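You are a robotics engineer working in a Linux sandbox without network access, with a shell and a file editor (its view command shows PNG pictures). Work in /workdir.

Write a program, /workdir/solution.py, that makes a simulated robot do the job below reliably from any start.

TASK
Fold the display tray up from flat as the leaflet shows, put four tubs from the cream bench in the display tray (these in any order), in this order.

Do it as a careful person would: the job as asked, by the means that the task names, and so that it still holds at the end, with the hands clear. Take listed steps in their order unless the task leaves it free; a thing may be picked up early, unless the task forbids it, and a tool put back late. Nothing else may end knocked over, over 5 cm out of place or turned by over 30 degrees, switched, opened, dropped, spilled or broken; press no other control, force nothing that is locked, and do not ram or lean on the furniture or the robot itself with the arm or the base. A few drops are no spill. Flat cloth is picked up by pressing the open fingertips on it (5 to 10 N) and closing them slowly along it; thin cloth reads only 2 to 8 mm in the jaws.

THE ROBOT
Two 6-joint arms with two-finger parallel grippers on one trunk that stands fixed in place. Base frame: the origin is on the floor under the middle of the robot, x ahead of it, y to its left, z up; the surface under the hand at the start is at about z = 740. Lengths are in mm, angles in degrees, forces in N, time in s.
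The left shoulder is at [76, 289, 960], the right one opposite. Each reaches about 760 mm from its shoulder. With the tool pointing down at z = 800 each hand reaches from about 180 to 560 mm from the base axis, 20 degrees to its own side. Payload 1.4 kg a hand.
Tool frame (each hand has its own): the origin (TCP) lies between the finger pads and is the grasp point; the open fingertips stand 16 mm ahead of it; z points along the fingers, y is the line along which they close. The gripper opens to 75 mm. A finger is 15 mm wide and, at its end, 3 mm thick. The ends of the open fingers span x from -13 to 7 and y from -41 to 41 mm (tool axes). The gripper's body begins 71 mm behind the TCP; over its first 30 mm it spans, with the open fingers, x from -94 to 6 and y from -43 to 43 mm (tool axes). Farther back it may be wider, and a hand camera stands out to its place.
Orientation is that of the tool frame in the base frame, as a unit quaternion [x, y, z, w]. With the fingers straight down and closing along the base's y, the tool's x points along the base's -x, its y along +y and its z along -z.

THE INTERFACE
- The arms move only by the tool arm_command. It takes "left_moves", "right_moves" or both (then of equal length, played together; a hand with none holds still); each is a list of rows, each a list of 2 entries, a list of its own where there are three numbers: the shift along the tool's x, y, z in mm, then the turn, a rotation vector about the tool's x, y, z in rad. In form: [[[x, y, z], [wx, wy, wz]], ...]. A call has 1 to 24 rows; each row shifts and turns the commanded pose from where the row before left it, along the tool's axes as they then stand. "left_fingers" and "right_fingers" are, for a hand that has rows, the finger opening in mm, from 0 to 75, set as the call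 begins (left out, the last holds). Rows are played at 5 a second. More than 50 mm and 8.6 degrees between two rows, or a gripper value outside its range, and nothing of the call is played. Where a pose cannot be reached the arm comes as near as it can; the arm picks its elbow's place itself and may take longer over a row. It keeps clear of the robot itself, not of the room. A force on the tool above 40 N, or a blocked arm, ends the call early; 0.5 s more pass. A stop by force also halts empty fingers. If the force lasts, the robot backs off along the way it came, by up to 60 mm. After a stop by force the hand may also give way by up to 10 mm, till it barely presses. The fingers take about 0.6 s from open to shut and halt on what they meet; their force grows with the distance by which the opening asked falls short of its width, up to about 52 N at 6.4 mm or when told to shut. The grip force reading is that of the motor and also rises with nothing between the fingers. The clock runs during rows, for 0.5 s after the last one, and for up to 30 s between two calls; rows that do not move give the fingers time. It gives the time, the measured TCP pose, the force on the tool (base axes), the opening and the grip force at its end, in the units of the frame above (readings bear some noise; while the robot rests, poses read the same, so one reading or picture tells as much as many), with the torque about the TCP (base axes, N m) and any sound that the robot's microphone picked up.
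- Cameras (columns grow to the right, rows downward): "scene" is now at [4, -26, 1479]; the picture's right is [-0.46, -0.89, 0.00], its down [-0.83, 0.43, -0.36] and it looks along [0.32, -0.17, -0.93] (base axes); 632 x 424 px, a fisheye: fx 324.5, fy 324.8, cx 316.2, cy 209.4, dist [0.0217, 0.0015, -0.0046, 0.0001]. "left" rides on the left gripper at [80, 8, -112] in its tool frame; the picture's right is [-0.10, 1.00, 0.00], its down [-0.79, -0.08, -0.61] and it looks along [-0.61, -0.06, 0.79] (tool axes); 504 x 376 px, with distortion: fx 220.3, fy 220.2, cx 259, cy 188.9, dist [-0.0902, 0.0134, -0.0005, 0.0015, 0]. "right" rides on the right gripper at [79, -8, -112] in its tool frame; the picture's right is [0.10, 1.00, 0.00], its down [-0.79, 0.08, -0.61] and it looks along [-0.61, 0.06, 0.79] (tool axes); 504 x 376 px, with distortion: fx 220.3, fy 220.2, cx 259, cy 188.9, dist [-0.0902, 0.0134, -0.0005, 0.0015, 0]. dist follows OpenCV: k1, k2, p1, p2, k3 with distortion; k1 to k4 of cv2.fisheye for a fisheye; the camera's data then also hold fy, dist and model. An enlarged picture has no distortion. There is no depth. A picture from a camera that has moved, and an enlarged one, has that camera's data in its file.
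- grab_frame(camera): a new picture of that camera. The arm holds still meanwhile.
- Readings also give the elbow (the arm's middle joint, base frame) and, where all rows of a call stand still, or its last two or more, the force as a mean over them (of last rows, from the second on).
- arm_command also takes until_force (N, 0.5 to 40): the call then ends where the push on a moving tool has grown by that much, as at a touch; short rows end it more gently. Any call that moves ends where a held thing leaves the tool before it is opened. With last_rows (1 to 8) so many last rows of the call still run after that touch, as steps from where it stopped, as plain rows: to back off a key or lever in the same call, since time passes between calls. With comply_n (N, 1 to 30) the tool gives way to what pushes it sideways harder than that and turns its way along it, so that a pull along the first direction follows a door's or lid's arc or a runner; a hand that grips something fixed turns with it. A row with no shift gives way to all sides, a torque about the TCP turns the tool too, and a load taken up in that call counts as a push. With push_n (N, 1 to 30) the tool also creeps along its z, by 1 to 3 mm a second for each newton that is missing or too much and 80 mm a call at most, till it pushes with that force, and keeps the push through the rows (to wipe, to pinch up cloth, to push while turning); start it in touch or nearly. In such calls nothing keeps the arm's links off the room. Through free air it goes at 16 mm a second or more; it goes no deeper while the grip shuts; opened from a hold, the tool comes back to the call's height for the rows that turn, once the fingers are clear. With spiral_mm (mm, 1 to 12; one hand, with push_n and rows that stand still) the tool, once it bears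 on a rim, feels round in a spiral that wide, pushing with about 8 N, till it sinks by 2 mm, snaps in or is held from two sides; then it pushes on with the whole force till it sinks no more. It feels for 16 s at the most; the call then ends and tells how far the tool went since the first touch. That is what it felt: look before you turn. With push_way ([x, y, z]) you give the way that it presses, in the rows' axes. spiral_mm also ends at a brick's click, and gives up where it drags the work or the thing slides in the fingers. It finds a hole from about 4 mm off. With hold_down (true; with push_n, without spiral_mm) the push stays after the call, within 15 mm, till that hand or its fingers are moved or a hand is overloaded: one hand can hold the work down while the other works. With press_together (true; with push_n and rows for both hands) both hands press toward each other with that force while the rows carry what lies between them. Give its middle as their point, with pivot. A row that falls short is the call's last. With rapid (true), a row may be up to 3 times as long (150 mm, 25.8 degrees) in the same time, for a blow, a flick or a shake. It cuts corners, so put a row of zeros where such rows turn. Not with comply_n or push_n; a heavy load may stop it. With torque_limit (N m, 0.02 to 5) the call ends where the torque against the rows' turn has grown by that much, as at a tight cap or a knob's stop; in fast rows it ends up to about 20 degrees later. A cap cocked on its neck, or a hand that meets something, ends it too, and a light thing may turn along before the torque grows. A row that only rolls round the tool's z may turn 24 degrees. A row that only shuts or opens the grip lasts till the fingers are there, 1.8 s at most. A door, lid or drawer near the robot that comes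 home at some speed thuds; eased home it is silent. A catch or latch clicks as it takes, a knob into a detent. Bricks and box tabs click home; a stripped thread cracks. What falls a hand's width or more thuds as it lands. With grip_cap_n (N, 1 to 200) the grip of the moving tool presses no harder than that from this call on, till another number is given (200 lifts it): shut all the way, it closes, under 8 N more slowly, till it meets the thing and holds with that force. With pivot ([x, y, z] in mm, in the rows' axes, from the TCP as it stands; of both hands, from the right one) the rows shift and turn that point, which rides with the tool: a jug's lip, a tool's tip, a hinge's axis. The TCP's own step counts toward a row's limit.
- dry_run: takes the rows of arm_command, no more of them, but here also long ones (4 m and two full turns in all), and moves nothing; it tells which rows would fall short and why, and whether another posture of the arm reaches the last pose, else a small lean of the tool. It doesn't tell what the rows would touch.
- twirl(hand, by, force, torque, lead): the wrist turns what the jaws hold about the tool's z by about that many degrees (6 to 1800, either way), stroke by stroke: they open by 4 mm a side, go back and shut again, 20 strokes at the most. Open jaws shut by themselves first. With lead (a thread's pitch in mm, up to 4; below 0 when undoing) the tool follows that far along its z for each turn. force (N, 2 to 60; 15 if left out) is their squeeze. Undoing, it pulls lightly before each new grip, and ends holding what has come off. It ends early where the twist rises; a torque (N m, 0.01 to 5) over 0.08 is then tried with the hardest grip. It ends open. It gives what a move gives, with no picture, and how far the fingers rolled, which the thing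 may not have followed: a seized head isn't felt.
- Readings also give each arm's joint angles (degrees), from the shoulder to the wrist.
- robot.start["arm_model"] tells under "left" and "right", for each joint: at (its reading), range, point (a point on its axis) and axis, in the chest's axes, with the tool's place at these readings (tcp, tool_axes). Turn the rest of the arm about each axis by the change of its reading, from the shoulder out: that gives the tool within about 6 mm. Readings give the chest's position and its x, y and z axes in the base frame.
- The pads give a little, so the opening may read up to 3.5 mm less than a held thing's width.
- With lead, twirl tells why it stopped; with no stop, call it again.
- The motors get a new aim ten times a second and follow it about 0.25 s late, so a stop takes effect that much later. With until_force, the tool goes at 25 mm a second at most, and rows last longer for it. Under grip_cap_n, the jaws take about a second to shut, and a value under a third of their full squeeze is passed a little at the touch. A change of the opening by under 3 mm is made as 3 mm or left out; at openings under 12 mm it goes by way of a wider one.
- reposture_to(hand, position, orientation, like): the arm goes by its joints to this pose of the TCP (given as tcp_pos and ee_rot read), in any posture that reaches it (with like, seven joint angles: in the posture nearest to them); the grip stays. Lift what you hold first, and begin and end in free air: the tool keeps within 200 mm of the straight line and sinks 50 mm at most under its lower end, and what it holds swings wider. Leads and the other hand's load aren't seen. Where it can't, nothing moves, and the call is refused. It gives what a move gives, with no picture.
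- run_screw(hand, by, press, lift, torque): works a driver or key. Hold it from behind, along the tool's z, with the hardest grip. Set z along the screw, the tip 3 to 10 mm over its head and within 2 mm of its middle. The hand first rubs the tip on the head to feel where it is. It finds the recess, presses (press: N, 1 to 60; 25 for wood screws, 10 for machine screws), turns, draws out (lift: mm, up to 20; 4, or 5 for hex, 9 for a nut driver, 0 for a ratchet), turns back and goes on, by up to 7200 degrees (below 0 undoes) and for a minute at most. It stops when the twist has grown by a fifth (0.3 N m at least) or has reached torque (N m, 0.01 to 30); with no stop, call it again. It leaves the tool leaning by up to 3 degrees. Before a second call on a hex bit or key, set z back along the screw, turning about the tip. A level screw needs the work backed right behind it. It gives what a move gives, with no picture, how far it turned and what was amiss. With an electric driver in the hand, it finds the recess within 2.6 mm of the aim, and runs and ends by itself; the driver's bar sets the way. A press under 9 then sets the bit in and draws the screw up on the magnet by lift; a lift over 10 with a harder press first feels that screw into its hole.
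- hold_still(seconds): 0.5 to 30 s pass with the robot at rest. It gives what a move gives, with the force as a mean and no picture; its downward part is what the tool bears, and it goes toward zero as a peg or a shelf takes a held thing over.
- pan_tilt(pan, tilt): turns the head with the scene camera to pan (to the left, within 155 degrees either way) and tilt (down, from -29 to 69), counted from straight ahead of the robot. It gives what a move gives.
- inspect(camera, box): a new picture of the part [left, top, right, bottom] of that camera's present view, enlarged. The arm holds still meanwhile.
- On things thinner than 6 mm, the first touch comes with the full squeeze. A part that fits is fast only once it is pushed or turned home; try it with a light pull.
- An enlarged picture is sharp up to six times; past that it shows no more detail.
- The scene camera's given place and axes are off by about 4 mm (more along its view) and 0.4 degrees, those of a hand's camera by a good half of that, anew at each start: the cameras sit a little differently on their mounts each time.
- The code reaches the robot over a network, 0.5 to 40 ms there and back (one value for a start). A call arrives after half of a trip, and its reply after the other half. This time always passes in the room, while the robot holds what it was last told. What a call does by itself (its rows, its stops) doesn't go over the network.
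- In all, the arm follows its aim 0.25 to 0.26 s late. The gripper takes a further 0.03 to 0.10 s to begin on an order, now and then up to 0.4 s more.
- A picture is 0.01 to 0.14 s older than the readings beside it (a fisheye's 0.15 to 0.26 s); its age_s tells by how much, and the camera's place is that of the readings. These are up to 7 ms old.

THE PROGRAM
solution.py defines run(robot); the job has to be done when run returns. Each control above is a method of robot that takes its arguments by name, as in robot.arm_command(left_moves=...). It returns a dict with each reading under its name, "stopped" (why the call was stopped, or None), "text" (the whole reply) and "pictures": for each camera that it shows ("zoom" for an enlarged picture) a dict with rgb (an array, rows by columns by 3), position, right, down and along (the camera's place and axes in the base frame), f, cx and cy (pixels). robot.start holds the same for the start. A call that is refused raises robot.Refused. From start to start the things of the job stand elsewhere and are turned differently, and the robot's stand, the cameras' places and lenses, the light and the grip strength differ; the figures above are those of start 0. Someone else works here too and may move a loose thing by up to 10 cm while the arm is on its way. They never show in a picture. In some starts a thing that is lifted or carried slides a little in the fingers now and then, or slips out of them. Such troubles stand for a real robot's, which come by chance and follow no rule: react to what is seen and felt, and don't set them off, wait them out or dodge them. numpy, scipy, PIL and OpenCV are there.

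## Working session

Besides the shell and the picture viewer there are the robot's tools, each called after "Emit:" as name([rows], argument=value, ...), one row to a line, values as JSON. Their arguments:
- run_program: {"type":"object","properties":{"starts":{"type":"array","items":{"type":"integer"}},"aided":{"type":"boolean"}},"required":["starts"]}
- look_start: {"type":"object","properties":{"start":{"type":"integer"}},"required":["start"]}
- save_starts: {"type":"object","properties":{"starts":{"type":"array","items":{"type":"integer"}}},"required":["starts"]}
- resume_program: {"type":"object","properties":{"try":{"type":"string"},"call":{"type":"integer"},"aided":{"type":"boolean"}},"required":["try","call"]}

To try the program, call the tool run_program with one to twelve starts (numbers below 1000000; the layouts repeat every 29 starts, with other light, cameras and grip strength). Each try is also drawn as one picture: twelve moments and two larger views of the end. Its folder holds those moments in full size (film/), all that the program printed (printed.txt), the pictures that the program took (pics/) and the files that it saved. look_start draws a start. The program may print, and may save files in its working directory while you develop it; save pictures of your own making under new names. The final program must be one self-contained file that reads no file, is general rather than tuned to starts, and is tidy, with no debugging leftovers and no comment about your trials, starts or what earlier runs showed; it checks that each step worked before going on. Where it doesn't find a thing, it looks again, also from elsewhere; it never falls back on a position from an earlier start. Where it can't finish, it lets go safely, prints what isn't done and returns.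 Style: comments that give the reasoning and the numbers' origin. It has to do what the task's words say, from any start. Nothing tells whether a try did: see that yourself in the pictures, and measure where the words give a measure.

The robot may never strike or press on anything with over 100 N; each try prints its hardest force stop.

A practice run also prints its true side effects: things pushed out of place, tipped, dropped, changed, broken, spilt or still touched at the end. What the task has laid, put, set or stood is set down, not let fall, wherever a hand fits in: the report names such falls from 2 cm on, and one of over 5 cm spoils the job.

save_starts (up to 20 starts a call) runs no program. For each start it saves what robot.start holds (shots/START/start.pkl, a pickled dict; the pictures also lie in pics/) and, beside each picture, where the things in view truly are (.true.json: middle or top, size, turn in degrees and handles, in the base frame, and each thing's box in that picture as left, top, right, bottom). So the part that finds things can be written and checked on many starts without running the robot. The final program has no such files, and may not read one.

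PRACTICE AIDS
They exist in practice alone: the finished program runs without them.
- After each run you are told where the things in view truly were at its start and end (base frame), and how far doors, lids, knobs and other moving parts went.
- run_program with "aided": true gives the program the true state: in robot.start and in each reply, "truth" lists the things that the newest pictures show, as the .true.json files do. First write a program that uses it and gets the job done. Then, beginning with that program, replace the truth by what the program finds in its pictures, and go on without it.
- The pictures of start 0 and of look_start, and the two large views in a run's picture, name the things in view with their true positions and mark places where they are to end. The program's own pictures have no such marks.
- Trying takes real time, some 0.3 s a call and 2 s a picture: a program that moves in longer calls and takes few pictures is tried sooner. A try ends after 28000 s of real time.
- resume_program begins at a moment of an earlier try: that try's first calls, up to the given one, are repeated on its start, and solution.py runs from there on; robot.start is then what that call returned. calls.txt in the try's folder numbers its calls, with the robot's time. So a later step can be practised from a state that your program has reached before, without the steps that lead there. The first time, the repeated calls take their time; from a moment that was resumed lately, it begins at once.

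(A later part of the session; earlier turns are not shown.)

View /workdir/runs/057_start17/film.png

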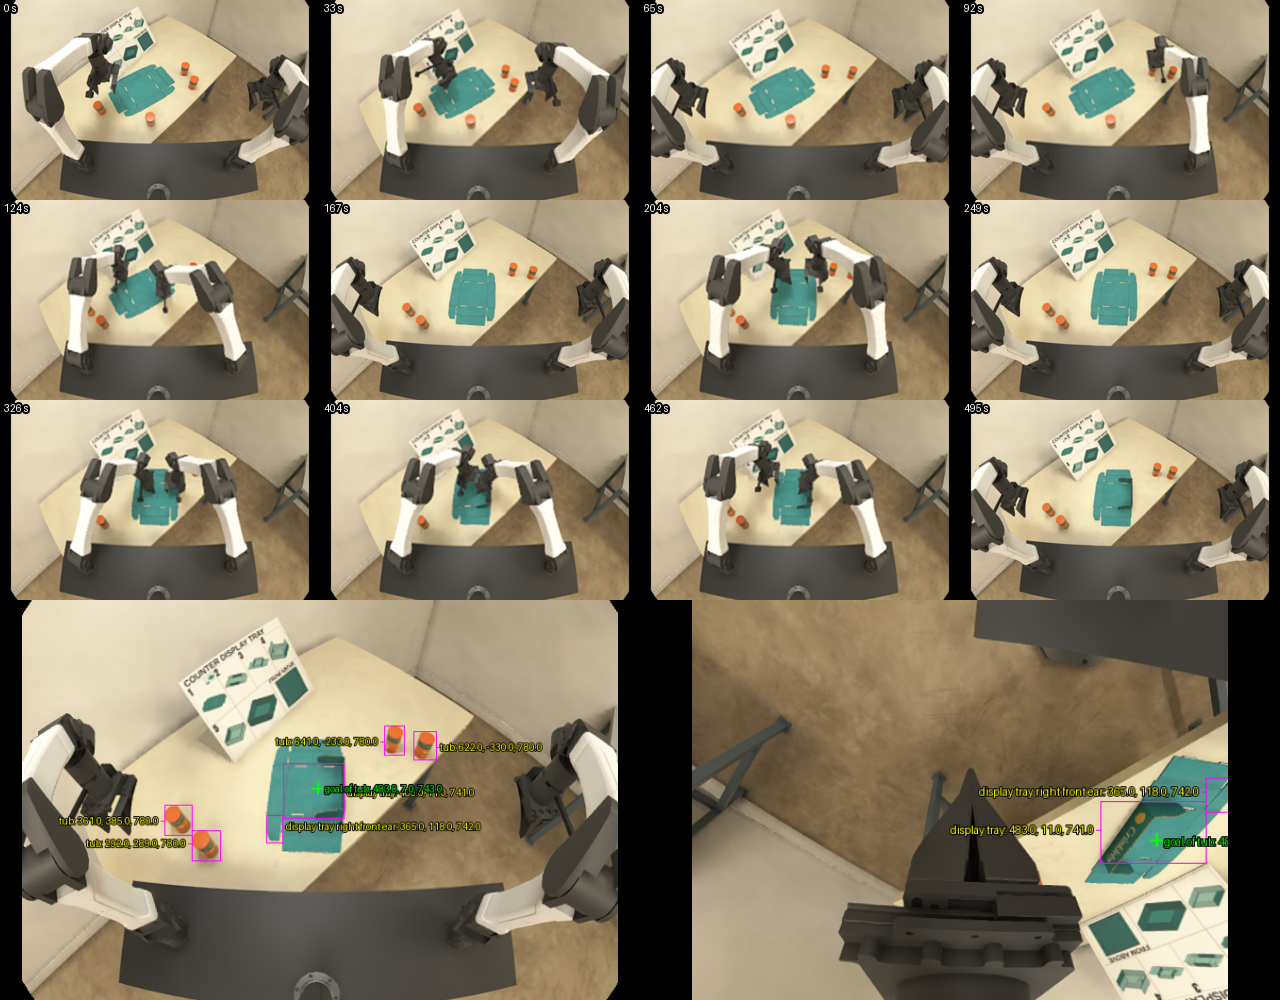

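```bash
cd /workdir && wc -l fin/*.py && cat fin/a_base.py
```

```text
  742 fin/a_base.py
  176 fin/b_motion.py
  799 fin/c_job.py
 1717 total
"""Fold the display tray up from its flat blank, then stand the four tubs in it.

A crease in this card springs back by 70 degrees or so, so every panel that has to stay up
on its own is first folded far past upright. One hand always pins the base while the other
folds, and both work best on the sides of the tray that face left and right. Hence the plan:

  1. find the blank, and calibrate the arms and cameras against its outline;
  2. stand the tubs aside, out of the way of the blank and the hands;
  3. slide the blank round until its long walls face left and right;
  4. fold up each long wall and fold in its two ears;
  5. swivel the tray by a quarter turn;
  6. raise each end wall, roll it over the ears and press its tabs into their slots;
  7. stand the tubs in the tray, two by two.

After every step the robot looks at the bench and picks the next step from what it sees, so a
step that missed, or a thing that was moved, is simply dealt with again.
Lengths are in mm, forces in N, and angles in degrees unless they are joint or hinge states.
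"""
from collections import Counter, namedtuple
from contextlib import suppress

import cv2
import numpy as np
from scipy.ndimage import map_coordinates, maximum_filter1d
from scipy.spatial.transform import Rotation

BENCH = 740.0
HANDS = ("right", "left")
SIDE = {"left": 1, "right": -1}
OTHER = {"left": "right", "right": "left"}
UP = np.array([0.0, 0.0, 1.0])
DOWN = np.diag([-1.0, 1.0, -1.0])  # fingers down, closing along y, camera toward the robot
TIP = 16.0                         # the fingertips stand this far ahead of the TCP


class Interrupted(Exception):
    """A step cannot go on as planned; the robot backs off and looks again."""


class Slipped(Interrupted):
    """What was between the fingers has left them."""


class Unfinished(Exception):
    """The job cannot be finished."""


# ---------------------------------------------------------------- geometry

def rot(vector):
    return cv2.Rodrigues(np.array(vector, float))[0]


def rotvec(R):
    return Rotation.from_matrix(R).as_rotvec()


def rot_x(degrees):
    return rot([np.radians(degrees), 0, 0])


def rot_y(degrees):
    return rot([0, np.radians(degrees), 0])


def rot_z(degrees):
    return rot([0, 0, np.radians(degrees)])


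def norm(v):
    return np.linalg.norm(v, axis=-1)


def unit(v):
    return np.asarray(v, float) / max(norm(v), 1e-9)


def heading(v):
    return np.degrees(np.arctan2(v[1], v[0]))


def wrap(angle, period):
    return (angle + period / 2) % period - period / 2


def degrees_between(A, B):
    return np.degrees(norm(rotvec(A.T @ B)))


def on_bench(xy, height=0.0):
    """The point or points at this height over the bench."""
    xy = np.asarray(xy, float)
    return np.concatenate([xy, np.full(xy.shape[:-1] + (1,), BENCH + height)], -1)


def grid(centre, half, step):
    a = np.arange(-half, half + 1e-6, step)
    return np.stack(np.meshgrid(a, a), -1).reshape(-1, 2) + centre


def distance_to_segment(points, a, b):
    share = np.clip((points - a) @ (b - a) / max(norm(b - a) ** 2, 1e-9), 0, 1)
    return norm(points - a - np.multiply.outer(share, b - a))


def carried_to(offset):
    """Maps a small motion (shift, turn) of one point of a body to that of a point nearby."""
    T = np.eye(6)
    T[:3, 3:] = -np.cross(offset, np.eye(3)).T
    return T


class Arm:
    """Kinematics of one arm: a turret, three parallel pitch joints and a two-axis wrist."""

    JOINTS = [0, 1, 3, 4, 5, 6]  # the third joint of the model is fixed
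    BODY = 205.0                 # a wrist nearer than this to its turret meets the trunk

    def __init__(self, model, chest):
        self.q0 = np.radians(np.array(model["at"])[self.JOINTS])
        self.limits = np.radians(np.array(model["range"])[self.JOINTS])
        self.limits[2, 0] += np.radians(20)  # a straighter elbow has no reach in reserve
        self.points = np.array(model["point"], float)[self.JOINTS] + chest
        self.axes = np.array([unit(a) for a in np.array(model["axis"])[self.JOINTS]])
        self.p0 = np.array(model["tcp"], float) + chest
        U, _, V = np.linalg.svd(np.array(model["tool_axes"], float).T)
        self.R0 = U @ V
        self.turret = self.points[0, :2]
        # The last two axes meet in the wrist point, which moves in the plane of the pitch joints.
        along = np.linalg.lstsq(np.c_[self.axes[4], -self.axes[5]],
                                self.points[5] - self.points[4], rcond=None)[0][0]
        wrist = self.points[4] + along * self.axes[4]
        self.wrist = self.R0.T @ (wrist - self.p0)
        radial = np.cross(self.axes[1], UP)
        self.azimuth = np.arctan2(radial[1], radial[0])
        plane = [complex((p[:2] - self.turret) @ radial[:2], p[2])
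                 for p in (*self.points[1:4], wrist)]
        self.shoulder, self.links = plane[0], np.diff(plane)
        self.pointing = complex(self.R0[:, 2] @ radial, self.R0[2, 2])

    def chain(self, q):
        """The tool's pose, and a point on and the direction of each joint's axis."""
        R, t, points, axes = np.eye(3), np.zeros(3), [], []
        for axis, point, turn in zip(self.axes, self.points, q - self.q0):
            points.append(R @ point + t)
            axes.append(R @ axis)
            R = R @ rot(axis * turn)
            t = points[-1] - R @ point
        return R @ self.p0 + t, R @ self.R0, np.array(points), np.array(axes)

    def pose(self, q):
        return self.chain(q)[:2]

    def jacobian(self, q):
        p, _, points, axes = self.chain(q)
        return np.vstack([np.cross(axes, p - points).T, axes.T])

    def gravity(self, q):
        """Torque (N m) on each joint from rough link masses; only its pattern matters."""
        p, R, points, axes = self.chain(q)
        masses = [(1, 1.4, points[1:3].mean(0)), (2, 1.0, points[2:4].mean(0)),
                  (3, 0.45, points[3:5].mean(0)), (4, 0.4, p + R @ [-44, 0, -160]),
                  (5, 0.7, p + R @ [-35, 0, -95])]
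        torque = np.zeros(6)
        for link, mass, centre in masses:
            moments = np.cross(centre - points, -9.81e-3 * mass * UP)
            torque[:link + 1] += (moments * axes).sum(1)[:link + 1]
        return torque

    def solve(self, p, R):
        """Elbow-up joint angles for a pose, or None beyond the reach."""
        wrist = p + R @ self.wrist
        out = wrist[:2] - self.turret
        azimuth = np.arctan2(out[1], out[0])
        turn = complex(R[:2, 2] @ unit(out), R[2, 2]) / self.pointing
        turn /= max(abs(turn), 1e-9)
        span = complex(norm(out), wrist[2]) - self.links[2] * turn - self.shoulder
        a, b, c = abs(self.links[0]), abs(self.links[1]), abs(span)
        if not abs(a - b) + 20 < c < a + b:
            return None
        upper = a * np.exp(1j * (np.angle(span) + np.arccos((a * a + c * c - b * b) / (2 * a * c))))
        pitch = -np.angle([upper / self.links[0], (span - upper) / self.links[1], turn])
        rest = (rot(UP * (azimuth - self.azimuth)) @ rot(self.axes[1] * pitch[2])).T @ R

        def about(axis, v, w):
            return np.arctan2(axis @ np.cross(v, w), v @ w - (axis @ v) * (axis @ w))

        fifth = about(self.axes[4], self.R0[:, 2], rest[:, 2])
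        sixth = about(self.axes[5], self.R0[:, 0], rot(-self.axes[4] * fifth) @ rest[:, 0])
        q = self.q0 + [(azimuth - self.azimuth) * np.sign(self.axes[0, 2]),
                       *np.diff(pitch, prepend=0), fifth, sixth]
        middle = self.limits.mean(1)
        return middle + wrap(q - middle, 2 * np.pi)

    def slack(self, p, R):
        """Degrees left to the nearest joint limit; 3 mm to the trunk count as one degree."""
        q = self.solve(p, R)
        if q is None:
            return -99.0
        joints = np.degrees(np.minimum(q - self.limits[:, 0], self.limits[:, 1] - q)).min()
        return min(joints, (norm((p + R @ self.wrist)[:2] - self.turret) - self.BODY) / 3)


# ---------------------------------------------------------------- pictures

# Axes (right, down, along) and place of each hand's camera in its tool frame.
MOUNT = {h: np.c_[unit([-0.1 * g, 0.995, 0]), unit([-0.786, -0.08 * g, -0.613]),
                  unit([-0.61, -0.063 * g, 0.79])] for h, g in SIDE.items()}
MOUNT_PLACE = {h: np.array([79.5, 8.0 * g, -112.0]) for h, g in SIDE.items()}


def project(pic, points):
    """Base-frame points to pixels, for pinhole, radially distorted and fisheye cameras."""
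    d = np.asarray(points, float) - pic["position"]
    z = np.maximum(d @ pic["along"], 1e-3)
    x, y = d @ pic["right"] / z, d @ pic["down"] / z
    r2 = x * x + y * y
    if pic.get("model") == "fisheye":
        r = np.sqrt(r2) + 1e-12
        t = np.arctan(r)
        scale = t * np.polyval([*pic["dist"][::-1], 1], t * t) / r
        x, y = x * scale, y * scale
    elif pic.get("model") == "radial":
        k1, k2, p1, p2, k3 = pic["dist"]
        scale = 1 + r2 * (k1 + r2 * (k2 + r2 * k3))
        x, y = (x * scale + 2 * p1 * x * y + p2 * (r2 + 2 * x * x),
                y * scale + p1 * (r2 + 2 * y * y) + 2 * p2 * x * y)
    return np.stack([x * pic["f"] + pic["cx"], y * pic.get("fy", pic["f"]) + pic["cy"]], -1)


def in_view(pic, points):
    """Within 60 degrees of the camera's axis, where its lens model holds."""
    d = points - pic["position"]
    return d @ pic["along"] > 0.5 * norm(d)


def sample(image, pixels, outside=0.0, order=1):
    return map_coordinates(image, [pixels[..., 1], pixels[..., 0]], order=order, cval=outside)


def displaced(pic, error):
    """The picture with its camera shifted and turned by this error."""
    R = rot(error[3:])
    return {**pic, "position": pic["position"] + error[:3],
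            **{axis: R @ pic[axis] for axis in ("right", "down", "along")}}


def tealness(rgb):
    """Above 0.1 on the card's faces; near or below 0 on its cut edges, the bench and the arms."""
    f = cv2.GaussianBlur(rgb.astype("f4"), (0, 0), 0.7)
    return ((f[..., 1] + f[..., 2]) / 2 - f[..., 0]) / (f.sum(-1) + 30)


def orangeness(rgb):
    """1 on a tub's orange, 0 on the cream bench and the tan edges of the card."""
    f = cv2.GaussianBlur(rgb.astype("f4"), (0, 0), 0.6)
    return np.clip(((f[..., 0] - f[..., 1]) / (f.sum(-1) + 30) - 0.09) / 0.1, 0, 1)


class TopView:
    """The scene picture laid on the bench's plane, x down the rows and y along them."""

    CELL = 4.0
    CORNER = np.array([40.0, -640.0])
    SHAPE = (225, 320)  # 900 by 1280 mm: all that the hands can reach

    def __init__(self, pic):
        self.eye = pic["position"]
        self.places = np.moveaxis(np.indices(self.SHAPE), 0, -1) * self.CELL + self.CORNER
        pixels = project(pic, on_bench(self.places)).astype("f4")
        self.rgb = cv2.remap(pic["rgb"], pixels[..., 0], pixels[..., 1], cv2.INTER_LINEAR)
        # Closing the gaps of up to 24 mm takes in cut edges, slots and deep shade.
        teal = (tealness(self.rgb) > 0.09).astype("u1")
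        self.teal = cv2.morphologyEx(teal, cv2.MORPH_CLOSE, disc(3)) > 0

    def cells(self, xy):
        return (np.asarray(xy) - self.CORNER)[..., ::-1] / self.CELL

    def cover(self, bodies):
        """The cells that these convex bodies hide from the camera."""
        mask = np.zeros(self.SHAPE, "u1")
        for points in bodies:
            d = points - self.eye
            shadow = self.eye[:2] + d[:, :2] * (BENCH - self.eye[2]) / d[:, 2:]
            fill_hull(mask, self.cells(shadow))
        return mask


def fill_hull(mask, pixels):
    cv2.fillConvexPoly(mask, cv2.convexHull(np.round(pixels * 8).astype("i4")), 1, shift=3)


def disc(radius):
    return cv2.getStructuringElement(cv2.MORPH_ELLIPSE, (2 * radius + 1,) * 2)


class BenchMap:
    """How far each place is from the bench's edge, and from the leaflet that stands on it."""

    def __init__(self, view, blank):
        self.view = view
        rgb = cv2.GaussianBlur(view.rgb.astype("f4"), (0, 0), 1)
        things = cv2.dilate(blank | (orangeness(view.rgb) > 0.3), disc(4)) > 0
        # Most of a ring round the blank is bench. Shade and the lens darken it by up to a
        # quarter but keep its hue; the floor is darker still and the walls differ in hue.
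        ring = (cv2.dilate(blank, disc(20)) > 0) & ~things
        ratio = rgb / np.median(rgb[ring], axis=0)
        level = ratio.mean(-1)
        alike = (level > 0.74) & (np.ptp(ratio, axis=-1) < 0.13 * level)
        alike = cv2.morphologyEx(alike.astype("u1"), cv2.MORPH_OPEN, disc(3))
        labels = cv2.connectedComponents(alike | things)[1]
        own = labels == np.bincount(labels[blank > 0]).argmax()
        # The bench is convex, which cuts off a part of the blank that overhangs its edge.
        hull = np.zeros_like(alike)
        fill_hull(hull, np.argwhere(own & (alike > 0))[:, ::-1])
        bench = hull & cv2.morphologyEx(own.astype("u1"), cv2.MORPH_CLOSE, disc(6))
        # The leaflet stands beyond the blank. It shows by its teal drawings, some of them pale,
        # which lie within 60 mm of each other and have a margin of 30 mm round them.
        drawings = (tealness(view.rgb) > 0.03) & (cv2.dilate(blank, disc(6)) == 0)
        drawings &= view.places[..., 0] > view.places[blank > 0, 0].mean()
        drawings = cv2.morphologyEx(drawings.astype("u1"), cv2.MORPH_OPEN, disc(2))
        groups = cv2.connectedComponents(cv2.dilate(drawings, disc(8)))[1] * drawings
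        leaflet = np.zeros_like(alike)
        if groups[view.teal].any():
            boldest = 1 + np.bincount(groups[view.teal])[1:].argmax()
            fill_hull(leaflet, np.argwhere(groups == boldest)[:, ::-1])
        self.leaflet = np.minimum(self.depth(1 - leaflet), 1000) - 30
        bench |= hull & (self.leaflet < 30)
        self.edge = self.depth(bench) - self.depth(1 - bench)

    def depth(self, mask):
        return cv2.distanceTransform(mask, cv2.DIST_L2, 5) * self.view.CELL

    def to_edge(self, xy):
        return sample(self.edge, self.view.cells(xy), -100)

    def to_leaflet(self, xy):
        return sample(self.leaflet, self.view.cells(xy), -100)


# ---------------------------------------------------------------- the tubs

TUB_RADIUS, TUB_HEIGHT = 24.5, 80.0


def tub_rings(pic, orange, places):
    """A function that gives the orange share of a ring round an upright tub at each place.

    The ring's angles count from the tub's far side, as seen from the camera."""
    away = places - pic["position"][:2]
    azimuth = np.arctan2(away[:, 1], away[:, 0])[:, None]

    def ring(radius, height, angles):
        a = azimuth + np.radians(angles)
        points = on_bench(places[:, None] + radius * np.stack([np.cos(a), np.sin(a)], -1), height)
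        # What lies outside the picture speaks neither for nor against a tub.
        return np.where(in_view(pic, points), sample(orange, project(pic, points), 0.3), 0.3).mean(1)

    return ring


def tub_fit(pic, orange, places, margin):
< truncated lines 368-428 >
...ize in (("outer", END_CREASE, 136.3, 82.8, 82.8),
                            ("top", 136.3, 143.1, 78.6, 78.6), ("inner", 143.1, 189, 78.6, 76.1)):
            panels[name, sx] = Panel(parent, (size[0] * sx, 0, CARD / 2), (0, -sx, 0),
                                     np.multiply(box(*size), (sx, 1)))
            parent = (name, sx)
    return panels


def outline_samples(outline):
    """Points every 5 mm round a panel, and the outline's direction there; the tabs are left out."""
    corners = np.c_[outline, np.zeros(len(outline))]
    points, tangents = [], []
    for a, b in zip(corners, np.roll(corners, -1, 0)):
        count = int(norm(b - a) / 5)
        for i in range(count):
            p = a + (b - a) * (i + 0.5) / count
            if not (abs(p[0]) > 188 and 24 < abs(p[1]) < 62):
                points.append(p)
                tangents.append(unit(b - a))
    return np.array(points), np.array(tangents)


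PANELS = lay_out_panels()
HINGES = list(PANELS)[1:]
SAMPLES = {name: outline_samples(panel.outline) for name, panel in PANELS.items()}


def panel_frames(state):
    """Pose of each panel for a tray state: x, y, yaw and the hinge angles, in radians."""
    frames = {"base": (rot(UP * state[2]), on_bench(state[:2]))}
    for name, angle in zip(HINGES, state[3:]):
        panel = PANELS[name]
        R, t = frames[panel.parent]
        M = rot(np.multiply(panel.axis, angle))
        frames[name] = (R @ M, R @ (panel.pivot - M @ panel.pivot) + t)
    return frames


def panel_edges(state):
    """For each panel, its outline on the lower face and on the upper face, and the direction."""
    edges = []
    for name, (R, t) in panel_frames(state).items():
        points, tangents = SAMPLES[name]
        lower = points @ R.T + t
        edges.append(np.array([lower, lower + CARD * R[:, 2], tangents @ R.T]))
    return edges


def panel_bodies(state):
    return [np.vstack(edge[:2]) for edge in panel_edges(state)]


def normals(pic, points, tangents):
    """Unit normals of the outline in the picture, and the pixels per mm along it."""
    d = project(pic, points + tangents) - project(pic, points)
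    scale = norm(d) + 1e-9
    return np.c_[d[:, 1], -d[:, 0]] / scale[:, None], scale


def silhouette(pic, state):
    """The outline samples on the tray's silhouette: face, index, pixel and outward normal."""
    mask = np.zeros(pic["rgb"].shape[:2], "u1")
    for body in panel_bodies(state):
        body = body[in_view(pic, body)]
        if len(body) > 2:
            fill_hull(mask, project(pic, body))
    lower, upper, tangents = np.concatenate(panel_edges(state), axis=1)
    a, b = project(pic, lower), project(pic, upper)
    across, scale = normals(pic, lower, tangents)
    usable = in_view(pic, lower) & (scale > 0.25 * pic["f"] / norm(lower - pic["position"]))
    parts = []
    for normal in (across, -across):
        face = (((b - a) * normal).sum(1) > 0).astype(int)
        pixels = np.where(face[:, None], b, a)
        free = [sample(mask, pixels + k * normal, 1, order=0) == 0 for k in (2, 5)]
        keep = np.flatnonzero(usable & free[0] & free[1])
        parts.append((face[keep], keep, pixels[keep], normal[keep]))
    return [np.concatenate(pair) for pair in zip(*parts)]


def find_edges(red, teal, pixels, normal, reach):
    """Along each normal, the steepest rise in red that has teal before it and none after."""
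    steps = np.arange(-reach - 4, reach + 4.01, 0.5)
    line = pixels[:, None] + steps[:, None] * normal[:, None]
    r, t = sample(red, line, np.nan), sample(teal, line, np.nan)
    steps = steps[8:-8]
    rise = np.nan_to_num(r[:, 10:-6] - r[:, 6:-10])
    valid = (t[:, :-16] > 0.07) & (t[:, 16:] < 0.04) & (r[:, 16:] > r[:, :-16] + 25)
    score = np.where(valid, rise, 0) * (1 - 0.5 * np.abs(steps) / reach)
    i, j = np.arange(len(pixels)), score.argmax(1).clip(1, len(steps) - 2)
    a, b, c = rise[i, j - 1], rise[i, j], rise[i, j + 1]
    peak = steps[j] + 0.5 * np.clip(0.5 * (a - c) / np.minimum(a - 2 * b + c, -1e-6), -1, 1)
    return pixels + normal * peak[:, None], score[i, j] > 10


def cut_edge_fit(pic, teal, state, name):
    """How well the tan top edge of a wall or an ear shows where this state puts it (0 to 1)."""
    points, tangents = SAMPLES[name]
    top = np.abs(points[:, 1]) > 113
    top &= np.abs(points[:, 0]) > 100 if name[0] == "ear" else np.abs(points[:, 0]) < 80
    R, t = panel_frames(state)[name]
    points = (points[top] + UP * CARD / 2) @ R.T + t
    step = normals(pic, points, tangents[top] @ R.T)[0]
    step *= (pic["f"] / norm(points - pic["position"]))[:, None]
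    pixels = project(pic, points)
    on, beside = ([sample(teal, pixels + mm * step, 0.05) for mm in offsets]
                  for offsets in ((-1, 0, 1), (-4.5, 4.5)))
    return np.mean((np.min(on, 0) < 0.06) & (np.max(beside, 0) > 0.09))


def find_fingertips(pic, expected):
    """Pixels of the two dark fingertips, which point up the picture, or None."""
    grey = cv2.GaussianBlur(pic["rgb"][..., 1].astype("f4"), (0, 0), 0.8)
    mm = pic["f"] / 150  # the tips are 150 mm from the camera
    tips = []
    for u, v in expected:
        x0, y0 = max(int(u - 9 * mm), 0), max(int(v - 9 * mm), 0)
        patch = grey[y0:int(v + 14 * mm), x0:int(u + 9 * mm)]
        ground = np.percentile(patch[:int(3 * mm)], 20)
        finger = np.percentile(patch[-int(4 * mm):], 15)
        if ground < finger + 35:
            return None
        _, labels, stats, _ = cv2.connectedComponentsWithStats(
            (patch < (ground + finger) / 2).astype("u1"))
        rows, columns = np.nonzero(labels == 1 + stats[1:, cv2.CC_STAT_AREA].argmax())
        if rows.min() < 2:
            return None
        tips.append([x0 + columns[rows < rows.min() + 1.5 * mm].mean(), y0 + rows.min() - 0.5])
    return np.array(tips)


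class Belief:
    """One Kalman filter over the errors of the arms and cameras and the state of the tray.

    The hands truly lie several degrees off their readings, which is over 10 mm at the
    fingertips, and a 3 mm edge has to be met. So each arm has, in this order: six joint
    offsets, six joint sags per N m, its base's error and its camera's error."""

    ARM = {"left": np.arange(0, 24), "right": np.arange(24, 48)}
    SCENE, TRAY = np.arange(48, 54), np.arange(54, 69)
    PLAY = np.arange(69, 75)  # what the model leaves out: new for each picture
    SIZE = 75

    def __init__(self, arms):
        self.arms = arms
        rad = np.radians
        arm = np.r_[rad([1, 2, 2, 2.5, 1, 2.5]), rad([0.01, 0.15, 0.15, 0.5, 0.5, 0.3]),
                    2, 2, 2, rad([0.4] * 3), 1.5, 1.5, 3, rad([0.25] * 3)]
        spread = np.r_[arm, arm, 3, 3, 5, rad([0.4] * 3), 50, 50, 0.3, [1e-4] * 12, [1] * 6]
        self.x, self.P = np.zeros(self.SIZE), np.diag(spread ** 2)

    @property
    def tray(self):
        return self.x[self.TRAY]

    @property
    def centre(self):
        return self.tray[:2]

    @property
    def yaw(self):
        return np.degrees(self.tray[2])

    def hinge(self, *name):
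        return np.degrees(self.tray[3 + HINGES.index(name)])

    def reset(self, index, value, spread):
        self.P[index, :] = self.P[:, index] = 0
        self.P[index, index] = np.square(spread)
        self.x[index] = value

    def set_pose(self, centre, yaw, spread):
        """Forgets the tray's pose; a spread in mm stands for 0.4 degrees per mm as well."""
        self.reset(self.TRAY[:3], [*centre, np.radians(yaw)], [spread, spread, spread * 0.007])

    def set_hinge(self, name, degrees, spread=3):
        self.reset(self.TRAY[3 + HINGES.index(name)], np.radians(degrees), np.radians(spread))

    def hand_map(self, hand, p, R):
        """The matrix that turns the state into the hand's error (shift, turn) at this reading."""
        arm, A = self.arms[hand], np.zeros((6, self.SIZE))
        q = arm.solve(p, R)
        if q is not None:
            J = arm.jacobian(q)
            A[:, self.ARM[hand][:18]] = np.c_[J, J * arm.gravity(q), carried_to(p - arm.points[0])]
        return A

    def true_pose(self, hand, p, R):
        error = self.hand_map(hand, p, R) @ self.x
        return p + error[:3], rot(error[3:]) @ R

    def reading_for(self, hand, p, R):
        """What the hand has to read in order to be truly at this pose."""
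        reading = (p, R)
        for _ in range(2):
            error = self.hand_map(hand, *reading) @ self.x
            reading = (p - error[:3], rot(-error[3:]) @ R)
        return reading

    def camera_map(self, pic, hand=None, reading=None):
        """The matrix that turns the state into the error of the scene camera or a hand's."""
        if hand is None:
            return np.eye(self.SIZE)[self.SCENE]
        self.reset(self.PLAY, 0, np.r_[[0.6] * 3, np.radians([0.25] * 3)])
        A = self.hand_map(hand, *reading)
        A[:, self.PLAY] = np.eye(6)
        A = carried_to(pic["position"] - reading[0]) @ A
        A[:, self.ARM[hand][18:]] = np.kron(np.eye(2), reading[1] @ MOUNT[hand])
        return A

    def corrected(self, pic, hand=None, reading=None):
        return displaced(pic, self.camera_map(pic, hand, reading) @ self.x)

    def see_fingertips(self, pic, hand, reading, opening):
        """Ties the hand's camera to its own fingertips (at x = 6 in the tool's frame)."""
        p, R = reading
        tips = np.array([p + R @ [6, g * (opening / 2 + 1.2), TIP] for g in (1, -1)])
        index, axes = self.ARM[hand][18:], np.kron(np.eye(2), R @ MOUNT[hand])

        def pixels(error):
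            return project(displaced(pic, axes @ error), tips).ravel()

        expected = pixels(self.x[index])
        seen = find_fingertips(pic, expected.reshape(2, 2))
        if seen is None:
            return False
        J = np.zeros((4, self.SIZE))
        J[:, index] = np.array([pixels(self.x[index] + d) - expected
                                for d in np.eye(6) * 1e-4]).T / 1e-4
        noise = np.eye(4) * (0.12 * pic["f"] / 150) ** 2
        gain = self.P @ J.T @ np.linalg.inv(J @ self.P @ J.T + noise)
        self.x = self.x + gain @ (seen.ravel() - expected)
        self.P = self.P - gain @ J @ self.P
        return True

    def see_tray(self, pic, hand=None, reading=None, least=0.35):
        """Fits the silhouette, coarse to fine. A fit is refused if less than the least share of
        the outline was found, or if it lies more than nine standard deviations off."""
        M = np.vstack([self.camera_map(pic, hand, reading), np.eye(self.SIZE)[self.TRAY]])
        prior, C = M @ self.x, M @ self.P @ M.T
        firmness, z = np.linalg.inv(C), prior
        red = cv2.GaussianBlur(pic["rgb"][..., 0].astype("f4"), (0, 0), 0.6)
        teal = tealness(pic["rgb"])
        mm = pic["f"] / (220 if hand else 900)  # pixels per mm at the usual distance
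        for reach in (24, 24, 12, 6, 3, 3) if hand else (16, 12, 6, 3, 3):
            face, index, pixels, normal = silhouette(displaced(pic, z[:6]), z[6:])
            if len(index) < 20:
                return False
            edge, found = find_edges(red, teal, pixels, normal, max(reach * mm, 3))

            def misfit(z):
                points = np.concatenate(panel_edges(z[6:]), axis=1)[face, index]
                return ((project(displaced(pic, z[:6]), points) - edge) * normal).sum(1)[found]

            r = misfit(z)
            J = np.zeros((len(r), len(z)))
            for j in np.flatnonzero(np.diag(C) > 4e-8):
                J[:, j] = (misfit(z + np.eye(len(z))[j] * 1e-4) - r) / 1e-4
            scale, dz = max(reach / 6, 0.6) * mm, np.zeros(len(z))
            for _ in range(5):
                # Cauchy weights shed what the hands hide; three neighbours count as one sample.
                weight = 1 / (3 * (scale ** 2 + (r + J @ dz) ** 2))
                H = (J.T * weight) @ J
                dz = -np.linalg.solve(H + firmness, (J.T * weight) @ r + firmness @ (z - prior))
            z, r = z + dz, r + J @ dz
        self.quality = (np.abs(r) < 1.5 * mm).sum() / len(index), (z - prior) @ firmness @ (z - prior)
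        if self.quality[0] < least or self.quality[1] > 80:
            return False
        gain = self.P @ M.T @ firmness
        self.x = self.x + gain @ (z - prior)
        P = self.P - gain @ (C - np.linalg.inv(H + firmness)) @ gain.T
        self.P = (P + P.T) / 2
        return True

    def search_tray(self, view):
        """Slides the tray's shape over the whole top view at every yaw, and takes the best."""
        evidence = np.where(view.teal, 1, -1).astype("f4")
        pad = 60  # cells: half the blank's diagonal and the walls' parallax
        evidence = cv2.copyMakeBorder(evidence, *[pad] * 4, cv2.BORDER_CONSTANT, value=-1)
        best = (0, None, None)
        middle = view.places.mean((0, 1))
        column, row = np.round(view.cells(middle)).astype(int)
        for yaw in self.yaw + np.arange(-90, 90, 4):
            mask = view.cover(panel_bodies(np.r_[middle, np.radians(yaw), self.tray[3:]]))
            shape = np.pad(mask, pad)[row:row + 2 * pad + 1, column:column + 2 * pad + 1]
            fit = cv2.matchTemplate(evidence, shape.astype("f4"), cv2.TM_CCORR) / shape.sum()
            if fit.max() > best[0]:
                best = (fit.max(), view.places[np.unravel_index(fit.argmax(), fit.shape)], yaw)
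        if best[1] is not None:
            self.set_pose(best[1], best[2], 12)
        return best[1] is not None

    def classify_end(self, view, end):
        """Tells by the teal that it shows whether an end is shut, half rolled or lying open."""
        names = [(part, end) for part in ("outer", "top", "inner")]
        shapes = [(90, 90, 90), (48, 50, 60), (48, 50, 15), *((angle, 3, 3) for angle in range(0, 61, 10))]
        evidence, scores = np.where(view.teal, 1, -1), []
        for shape in shapes:
            state = self.tray
            state[[3 + HINGES.index(name) for name in names]] = np.radians(shape)
            scores.append((evidence * view.cover(panel_bodies(state))).sum())
        # A half rolled end covers 350 cells more than a shut one, but may be seen edge-on with
        # only half of them teal. So a shut end must leave three quarters of them bare.
        scores[0] -= 175
        best = int(np.argmax(scores))
        for name, angle in zip(names, shapes[best]):
            self.set_hinge(name, angle, spread=6 if best else 1)

    def measure_hinge(self, pic, name, angles):
        """Takes for a wall or an ear the angle at which its top edge shows best."""
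        teal, state, fits = tealness(pic["rgb"]), self.tray, []
        for angle in angles:
            state[3 + HINGES.index(name)] = np.radians(angle)
            fits.append(cut_edge_fit(pic, teal, state, name))
        fits = np.array(fits)
        if fits.max() < 0.5:
            return False
        best = (np.abs(angles - angles[fits.argmax()]) < 10) & (fits > fits.max() - 0.15)
        self.set_hinge(name, angles[best].mean(), 2)
        return True
```

```bash
cd /workdir && cat fin/b_motion.py
```

```text
# ---------------------------------------------------------------- moving the hands

# A true pose of the TCP, and the force that the tool is to exert at one of its points.
Aim = namedtuple("Aim", "p R force at", defaults=(None, (0, 0, TIP)))


class Hands:
    """Moves the hands through true poses, leading the soft joints by their load and friction."""

    STIFFNESS = np.array([250, 300, 220, 22, 15, 10.0])      # N m per rad of each joint's give
    FRICTION = np.radians([0.08, 0.28, 0.2, 0.6, 0.6, 0.7])  # how far each trails its aim
    ROW_MM, ROW_DEGREES = 38, 5.5  # the limits of a row, less room for that lead

    def __init__(self, robot, arms, belief):
        self.robot, self.arms, self.belief = robot, arms, belief
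        self.reply = robot.start
        self.clicks = 0
        self.meant, self.sent, self.lead = {}, {}, {}
        for hand in HANDS:
            self.count_from(hand, self.reading(hand))

    def count_from(self, hand, pose):
        """Rows are relative, so the commanded pose has to be tracked here."""
        self.meant[hand] = self.sent[hand] = pose
        self.lead[hand] = np.zeros(6)

    def reading(self, hand):
        return (np.array(self.reply[hand + "_tcp_pos"], float),
                Rotation.from_quat(self.reply[hand + "_ee_rot"]).as_matrix())

    def pose(self, hand):
        return self.belief.true_pose(hand, *self.reading(hand))

    def opening(self, hand):
        return self.reply[hand + "_gripper_width"]

    def command_for(self, hand, aim):
        """The joints are springs: to push, the command lies beyond the pose by their give."""
        arm = self.arms[hand]
        p, R = self.belief.reading_for(hand, aim.p, aim.R)
        q = arm.solve(p, R)
        if aim.force is None or q is None:
            return p, R
        torque = arm.jacobian(q).T @ np.r_[aim.force, np.cross(R @ aim.at, aim.force)] / 1000
        return arm.pose(q + torque / self.STIFFNESS)

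    def reaches(self, hand, aims, spare=2):
        return all(self.arms[hand].slack(*self.command_for(hand, aim)) > spare for aim in aims)

    def row(self, hand, pose):
        arm = self.arms[hand]
        before, after = arm.solve(*self.meant[hand]), arm.solve(*pose)
        self.meant[hand] = pose
        if before is not None and after is not None:
            self.lead[hand] = np.clip(self.lead[hand] + 2 * (after - before),
                                      -self.FRICTION, self.FRICTION)
            pose = arm.pose(after + self.lead[hand])
        (p, R), self.sent[hand] = self.sent[hand], pose
        return [(R.T @ (pose[0] - p)).tolist(), rotvec(R.T @ pose[1]).tolist()]

    def play(self, paths, fingers=None, **options):
        """Plays one commanded pose a row; a hand whose path has ended waits for the other."""
        options.update({hand + "_fingers": opening for hand, opening in (fingers or {}).items()})
        length = max(map(len, paths.values()))
        for first in range(0, length, 24):
            before = dict(self.meant), dict(self.sent), dict(self.lead)
            rows = {hand + "_moves": [self.row(hand, path[min(i, len(path) - 1)])
                                      for i in range(first, min(first + 24, length))]
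                    for hand, path in paths.items()}
            try:
                self.reply = self.robot.arm_command(**rows, **options)
            except self.robot.Refused as refusal:
                self.meant, self.sent, self.lead = before
                raise Interrupted(f"refused: {refusal}") from None
            self.clicks += self.reply["text"].count("click")
            if self.reply["stopped"] or "out of reach" in self.reply["text"]:
                for hand in paths:
                    self.count_from(hand, self.reading(hand))
                reason = self.reply["stopped"] or "a pose is out of reach"
                raise (Slipped if "left the tool" in reason else Interrupted)(reason)

    def move(self, aims, step=30, **options):
        """Straight lines through each hand's aims, at most step mm a row."""
        paths = {}
        for hand, stops in aims.items():
            paths[hand] = path = []
            p, R = self.meant[hand]
            for aim in [stops] if isinstance(stops, Aim) else stops:
                p1, R1 = self.command_for(hand, aim)
                count = 1 + int(max(norm(p1 - p) / step, degrees_between(R, R1) / self.ROW_DEGREES))
                path += [(p + (p1 - p) * u, R @ rot(rotvec(R.T @ R1) * u))
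                         for u in np.arange(1, count + 1) / count]
                p, R = p1, R1
        self.play(paths, **options)

    def swing(self, aims, **options):
        """Through free air in joint space, where no limit can lie between two reachable poses."""
        paths = {}
        for hand, aim in aims.items():
            arm = self.arms[hand]
            if not self.reaches(hand, [aim], 0):
                raise Interrupted(f"the {hand} hand cannot get to {aim.p.round()}")
            q0, q1 = arm.solve(*self.meant[hand]), arm.solve(*self.command_for(hand, aim))
            if q0 is None:
                q0 = np.radians(self.reply[hand + "_joint angles"])[Arm.JOINTS]
            tenths = [arm.pose(q) for q in np.linspace(q0, q1, 11)]
            pace = max(max(norm(a[0] - b[0]) / self.ROW_MM, degrees_between(a[1], b[1]) / self.ROW_DEGREES)
                       for a, b in zip(tenths, tenths[1:]))
            paths[hand] = [arm.pose(q) for q in np.linspace(q0, q1, int(10 * pace) + 2)[1:]]
        self.play(paths, **options)

    def grip(self, hand, opening, force=200, rows=1):
        self.play({hand: [self.meant[hand]] * rows}, {hand: opening}, grip_cap_n=force)

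    def shut(self, hand):
        """Makes one blunt tip of the two fingers."""
        self.grip(hand, 0)
        if self.opening(hand) > 1:
            raise Interrupted("something is caught between the fingers")

    def settle(self, hand):
        """Sends the hand, in free air, to where it is: the commanded pose is then known exactly."""
        p, R = self.reading(hand)
        try:
            self.reply = self.robot.reposture_to(
                hand=hand, position=p.tolist(), orientation=Rotation.from_matrix(R).as_quat().tolist(),
                like=list(self.reply[hand + "_joint angles"]))
        except self.robot.Refused:
            pass
        self.count_from(hand, (p, R))


def toward(degrees):
    """Unit vector in a side's frame, turned up from outward about the side's crease."""
    return np.array([np.cos(np.radians(degrees)), 0, np.sin(np.radians(degrees))])


class Side:
    """One side of the tray: U points outward through it, V along it, and Z up from the bench."""

    def __init__(self, belief, outward, sign, stretch=0):
        self.belief, self.outward, self.sign, self.stretch = belief, np.array(outward), sign, stretch
        self.along = np.cross(self.outward, [0, 0, 1]) * sign

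    @classmethod
    def facing(cls, belief, hand):
        """The side that faces this hand, with V pointing away from the robot."""
        outward = max([(1, 0, 0), (-1, 0, 0), (0, 1, 0), (0, -1, 0)],
                      key=lambda axis: (rot_z(belief.yaw) @ axis)[1] * SIDE[hand])
        # Upright, a hand serves a tray up to 500 mm from its turret. Each degree of lean
        # toward the robot adds 3 mm to that, as the wrist is 180 mm from the fingertips.
        distance = max(norm(belief.centre - arm.turret) for arm in belief.arms.values())
        return cls(belief, outward, SIDE[hand], max(distance - 500, 0) / 3)

    @property
    def axes(self):
        return rot_z(self.belief.yaw) @ np.c_[self.outward, self.along, UP]

    def point(self, *place):
        return on_bench(self.belief.centre) + self.axes @ place

    def aim(self, place, lean, back=0, force=None, offset=0):
        """Fingertips at this place, closing along U, with the hand's camera on the -V side.

        The hand leans outward by lean and toward -V by back. The offset moves the working
        point outward from between the fingertips, onto one finger."""
        A = self.axes @ rot_y(lean) @ rot_x(back + self.stretch)
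        y, z = A[:, 0] * self.sign, -A[:, 2]
        R, at = np.c_[np.cross(y, z), y, z], np.array([0, offset * self.sign, TIP])
        return Aim(self.point(*place) - R @ at, R, None if force is None else self.axes @ force, at)

    def place_of(self, pose, offset=0):
        p, R = pose
        return self.axes.T @ (p + R @ [0, offset * self.sign, TIP] - self.point(0, 0, 0))
```

```bash
cd /workdir && sed -n 366,430p fin/a_base.py
```

```text
    lid = ring(TUB_RADIUS - margin, TUB_HEIGHT, far) - ring(TUB_RADIUS + margin, TUB_HEIGHT, far)
    foot = ring(TUB_RADIUS - margin, 14, near) - ring(TUB_RADIUS + margin, 0, near)
    inside = np.minimum(ring(TUB_RADIUS / 2, TUB_HEIGHT, np.arange(0, 360, 45)),
                        ring(TUB_RADIUS - margin, TUB_HEIGHT, near))
    return 0.55 * lid + 0.25 * foot + 0.2 * inside


def find_tubs(pic, centre, half):
    """Places of the upright tubs within a square."""
    orange = orangeness(pic["rgb"])
    places = grid(centre, half, 4)
    places = places[sample(orange, project(pic, on_bench(places, TUB_HEIGHT))) > 0.2]
    fit = tub_fit(pic, orange, places, 4.5) if len(places) else np.zeros(1)
    tubs = []
    while fit.max() > 0.55:
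        rough = places[fit.argmax()]
        near = grid(rough, 5, 0.5)
        fine = tub_fit(pic, orange, near, 2.5)
        tubs.append(np.average(near, axis=0, weights=np.maximum(fine - fine.max() + 0.03, 0)))
        fit[norm(places - rough) < 42] = 0
    return tubs


def lid_shows(pic, places):
    """Whether a tub stands at each place in the tray, where the walls hide its foot.

    Only the near half of the lid counts: behind the far half, the next tub may show."""
    ring = tub_rings(pic, orangeness(pic["rgb"]), places)
    return sum(ring(radius, TUB_HEIGHT + CARD, np.arange(110, 251, 20)) for radius in (6, 14)) > 1.3


# ---------------------------------------------------------------- the blank

# The tray's frame has X along the long walls, Y across them, and its origin under the base's
# middle. Sizes are those of the blank's outline and creases as the cameras show them.
CARD = 3.0
WALL_CREASE, EAR_CREASE, END_CREASE = 81.5, 85.0, 88.3
WALL = 48.0    # height of every wall
FLAP = 100.7   # outer wall, top strip and inner wall together
Panel = namedtuple("Panel", "parent pivot axis outline")


def lay_out_panels():
    def box(x0, x1, y0, y1):
        return [(x0, -y0), (x1, -y1), (x1, y1), (x0, y0)]

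    panels = {"base": Panel(None, None, None, box(-END_CREASE, END_CREASE, *[WALL_CREASE] * 2))}
    wall = [(-85.3, WALL_CREASE), (85.3, WALL_CREASE), (85.3, 129.5), (-85.3, 129.5)]
    ear = [(85, 84), (158, 84), (162.2, 88), (162.2, 112), (137, 124.2), (85, 127.6)]
    for sy in (-1, 1):
        panels["wall", sy] = Panel("base", (0, WALL_CREASE * sy, CARD / 2), (sy, 0, 0),
                                   np.multiply(wall, (1, sy)))
        for sx in (-1, 1):
            panels["ear", sy, sx] = Panel(("wall", sy), (EAR_CREASE * sx, 0, CARD / 2), (0, -sx, 0),
                                          np.multiply(ear, (sx, sy)))
    for sx in (-1, 1):
        parent = "base"
        for name, *size in (("outer", END_CREASE, 136.3, 82.8, 82.8),
                            ("top", 136.3, 143.1, 78.6, 78.6), ("inner", 143.1, 189, 78.6, 76.1)):
            panels[name, sx] = Panel(parent, (size[0] * sx, 0, CARD / 2), (0, -sx, 0),
                                     np.multiply(box(*size), (sx, 1)))
            parent = (name, sx)
    return panels
```

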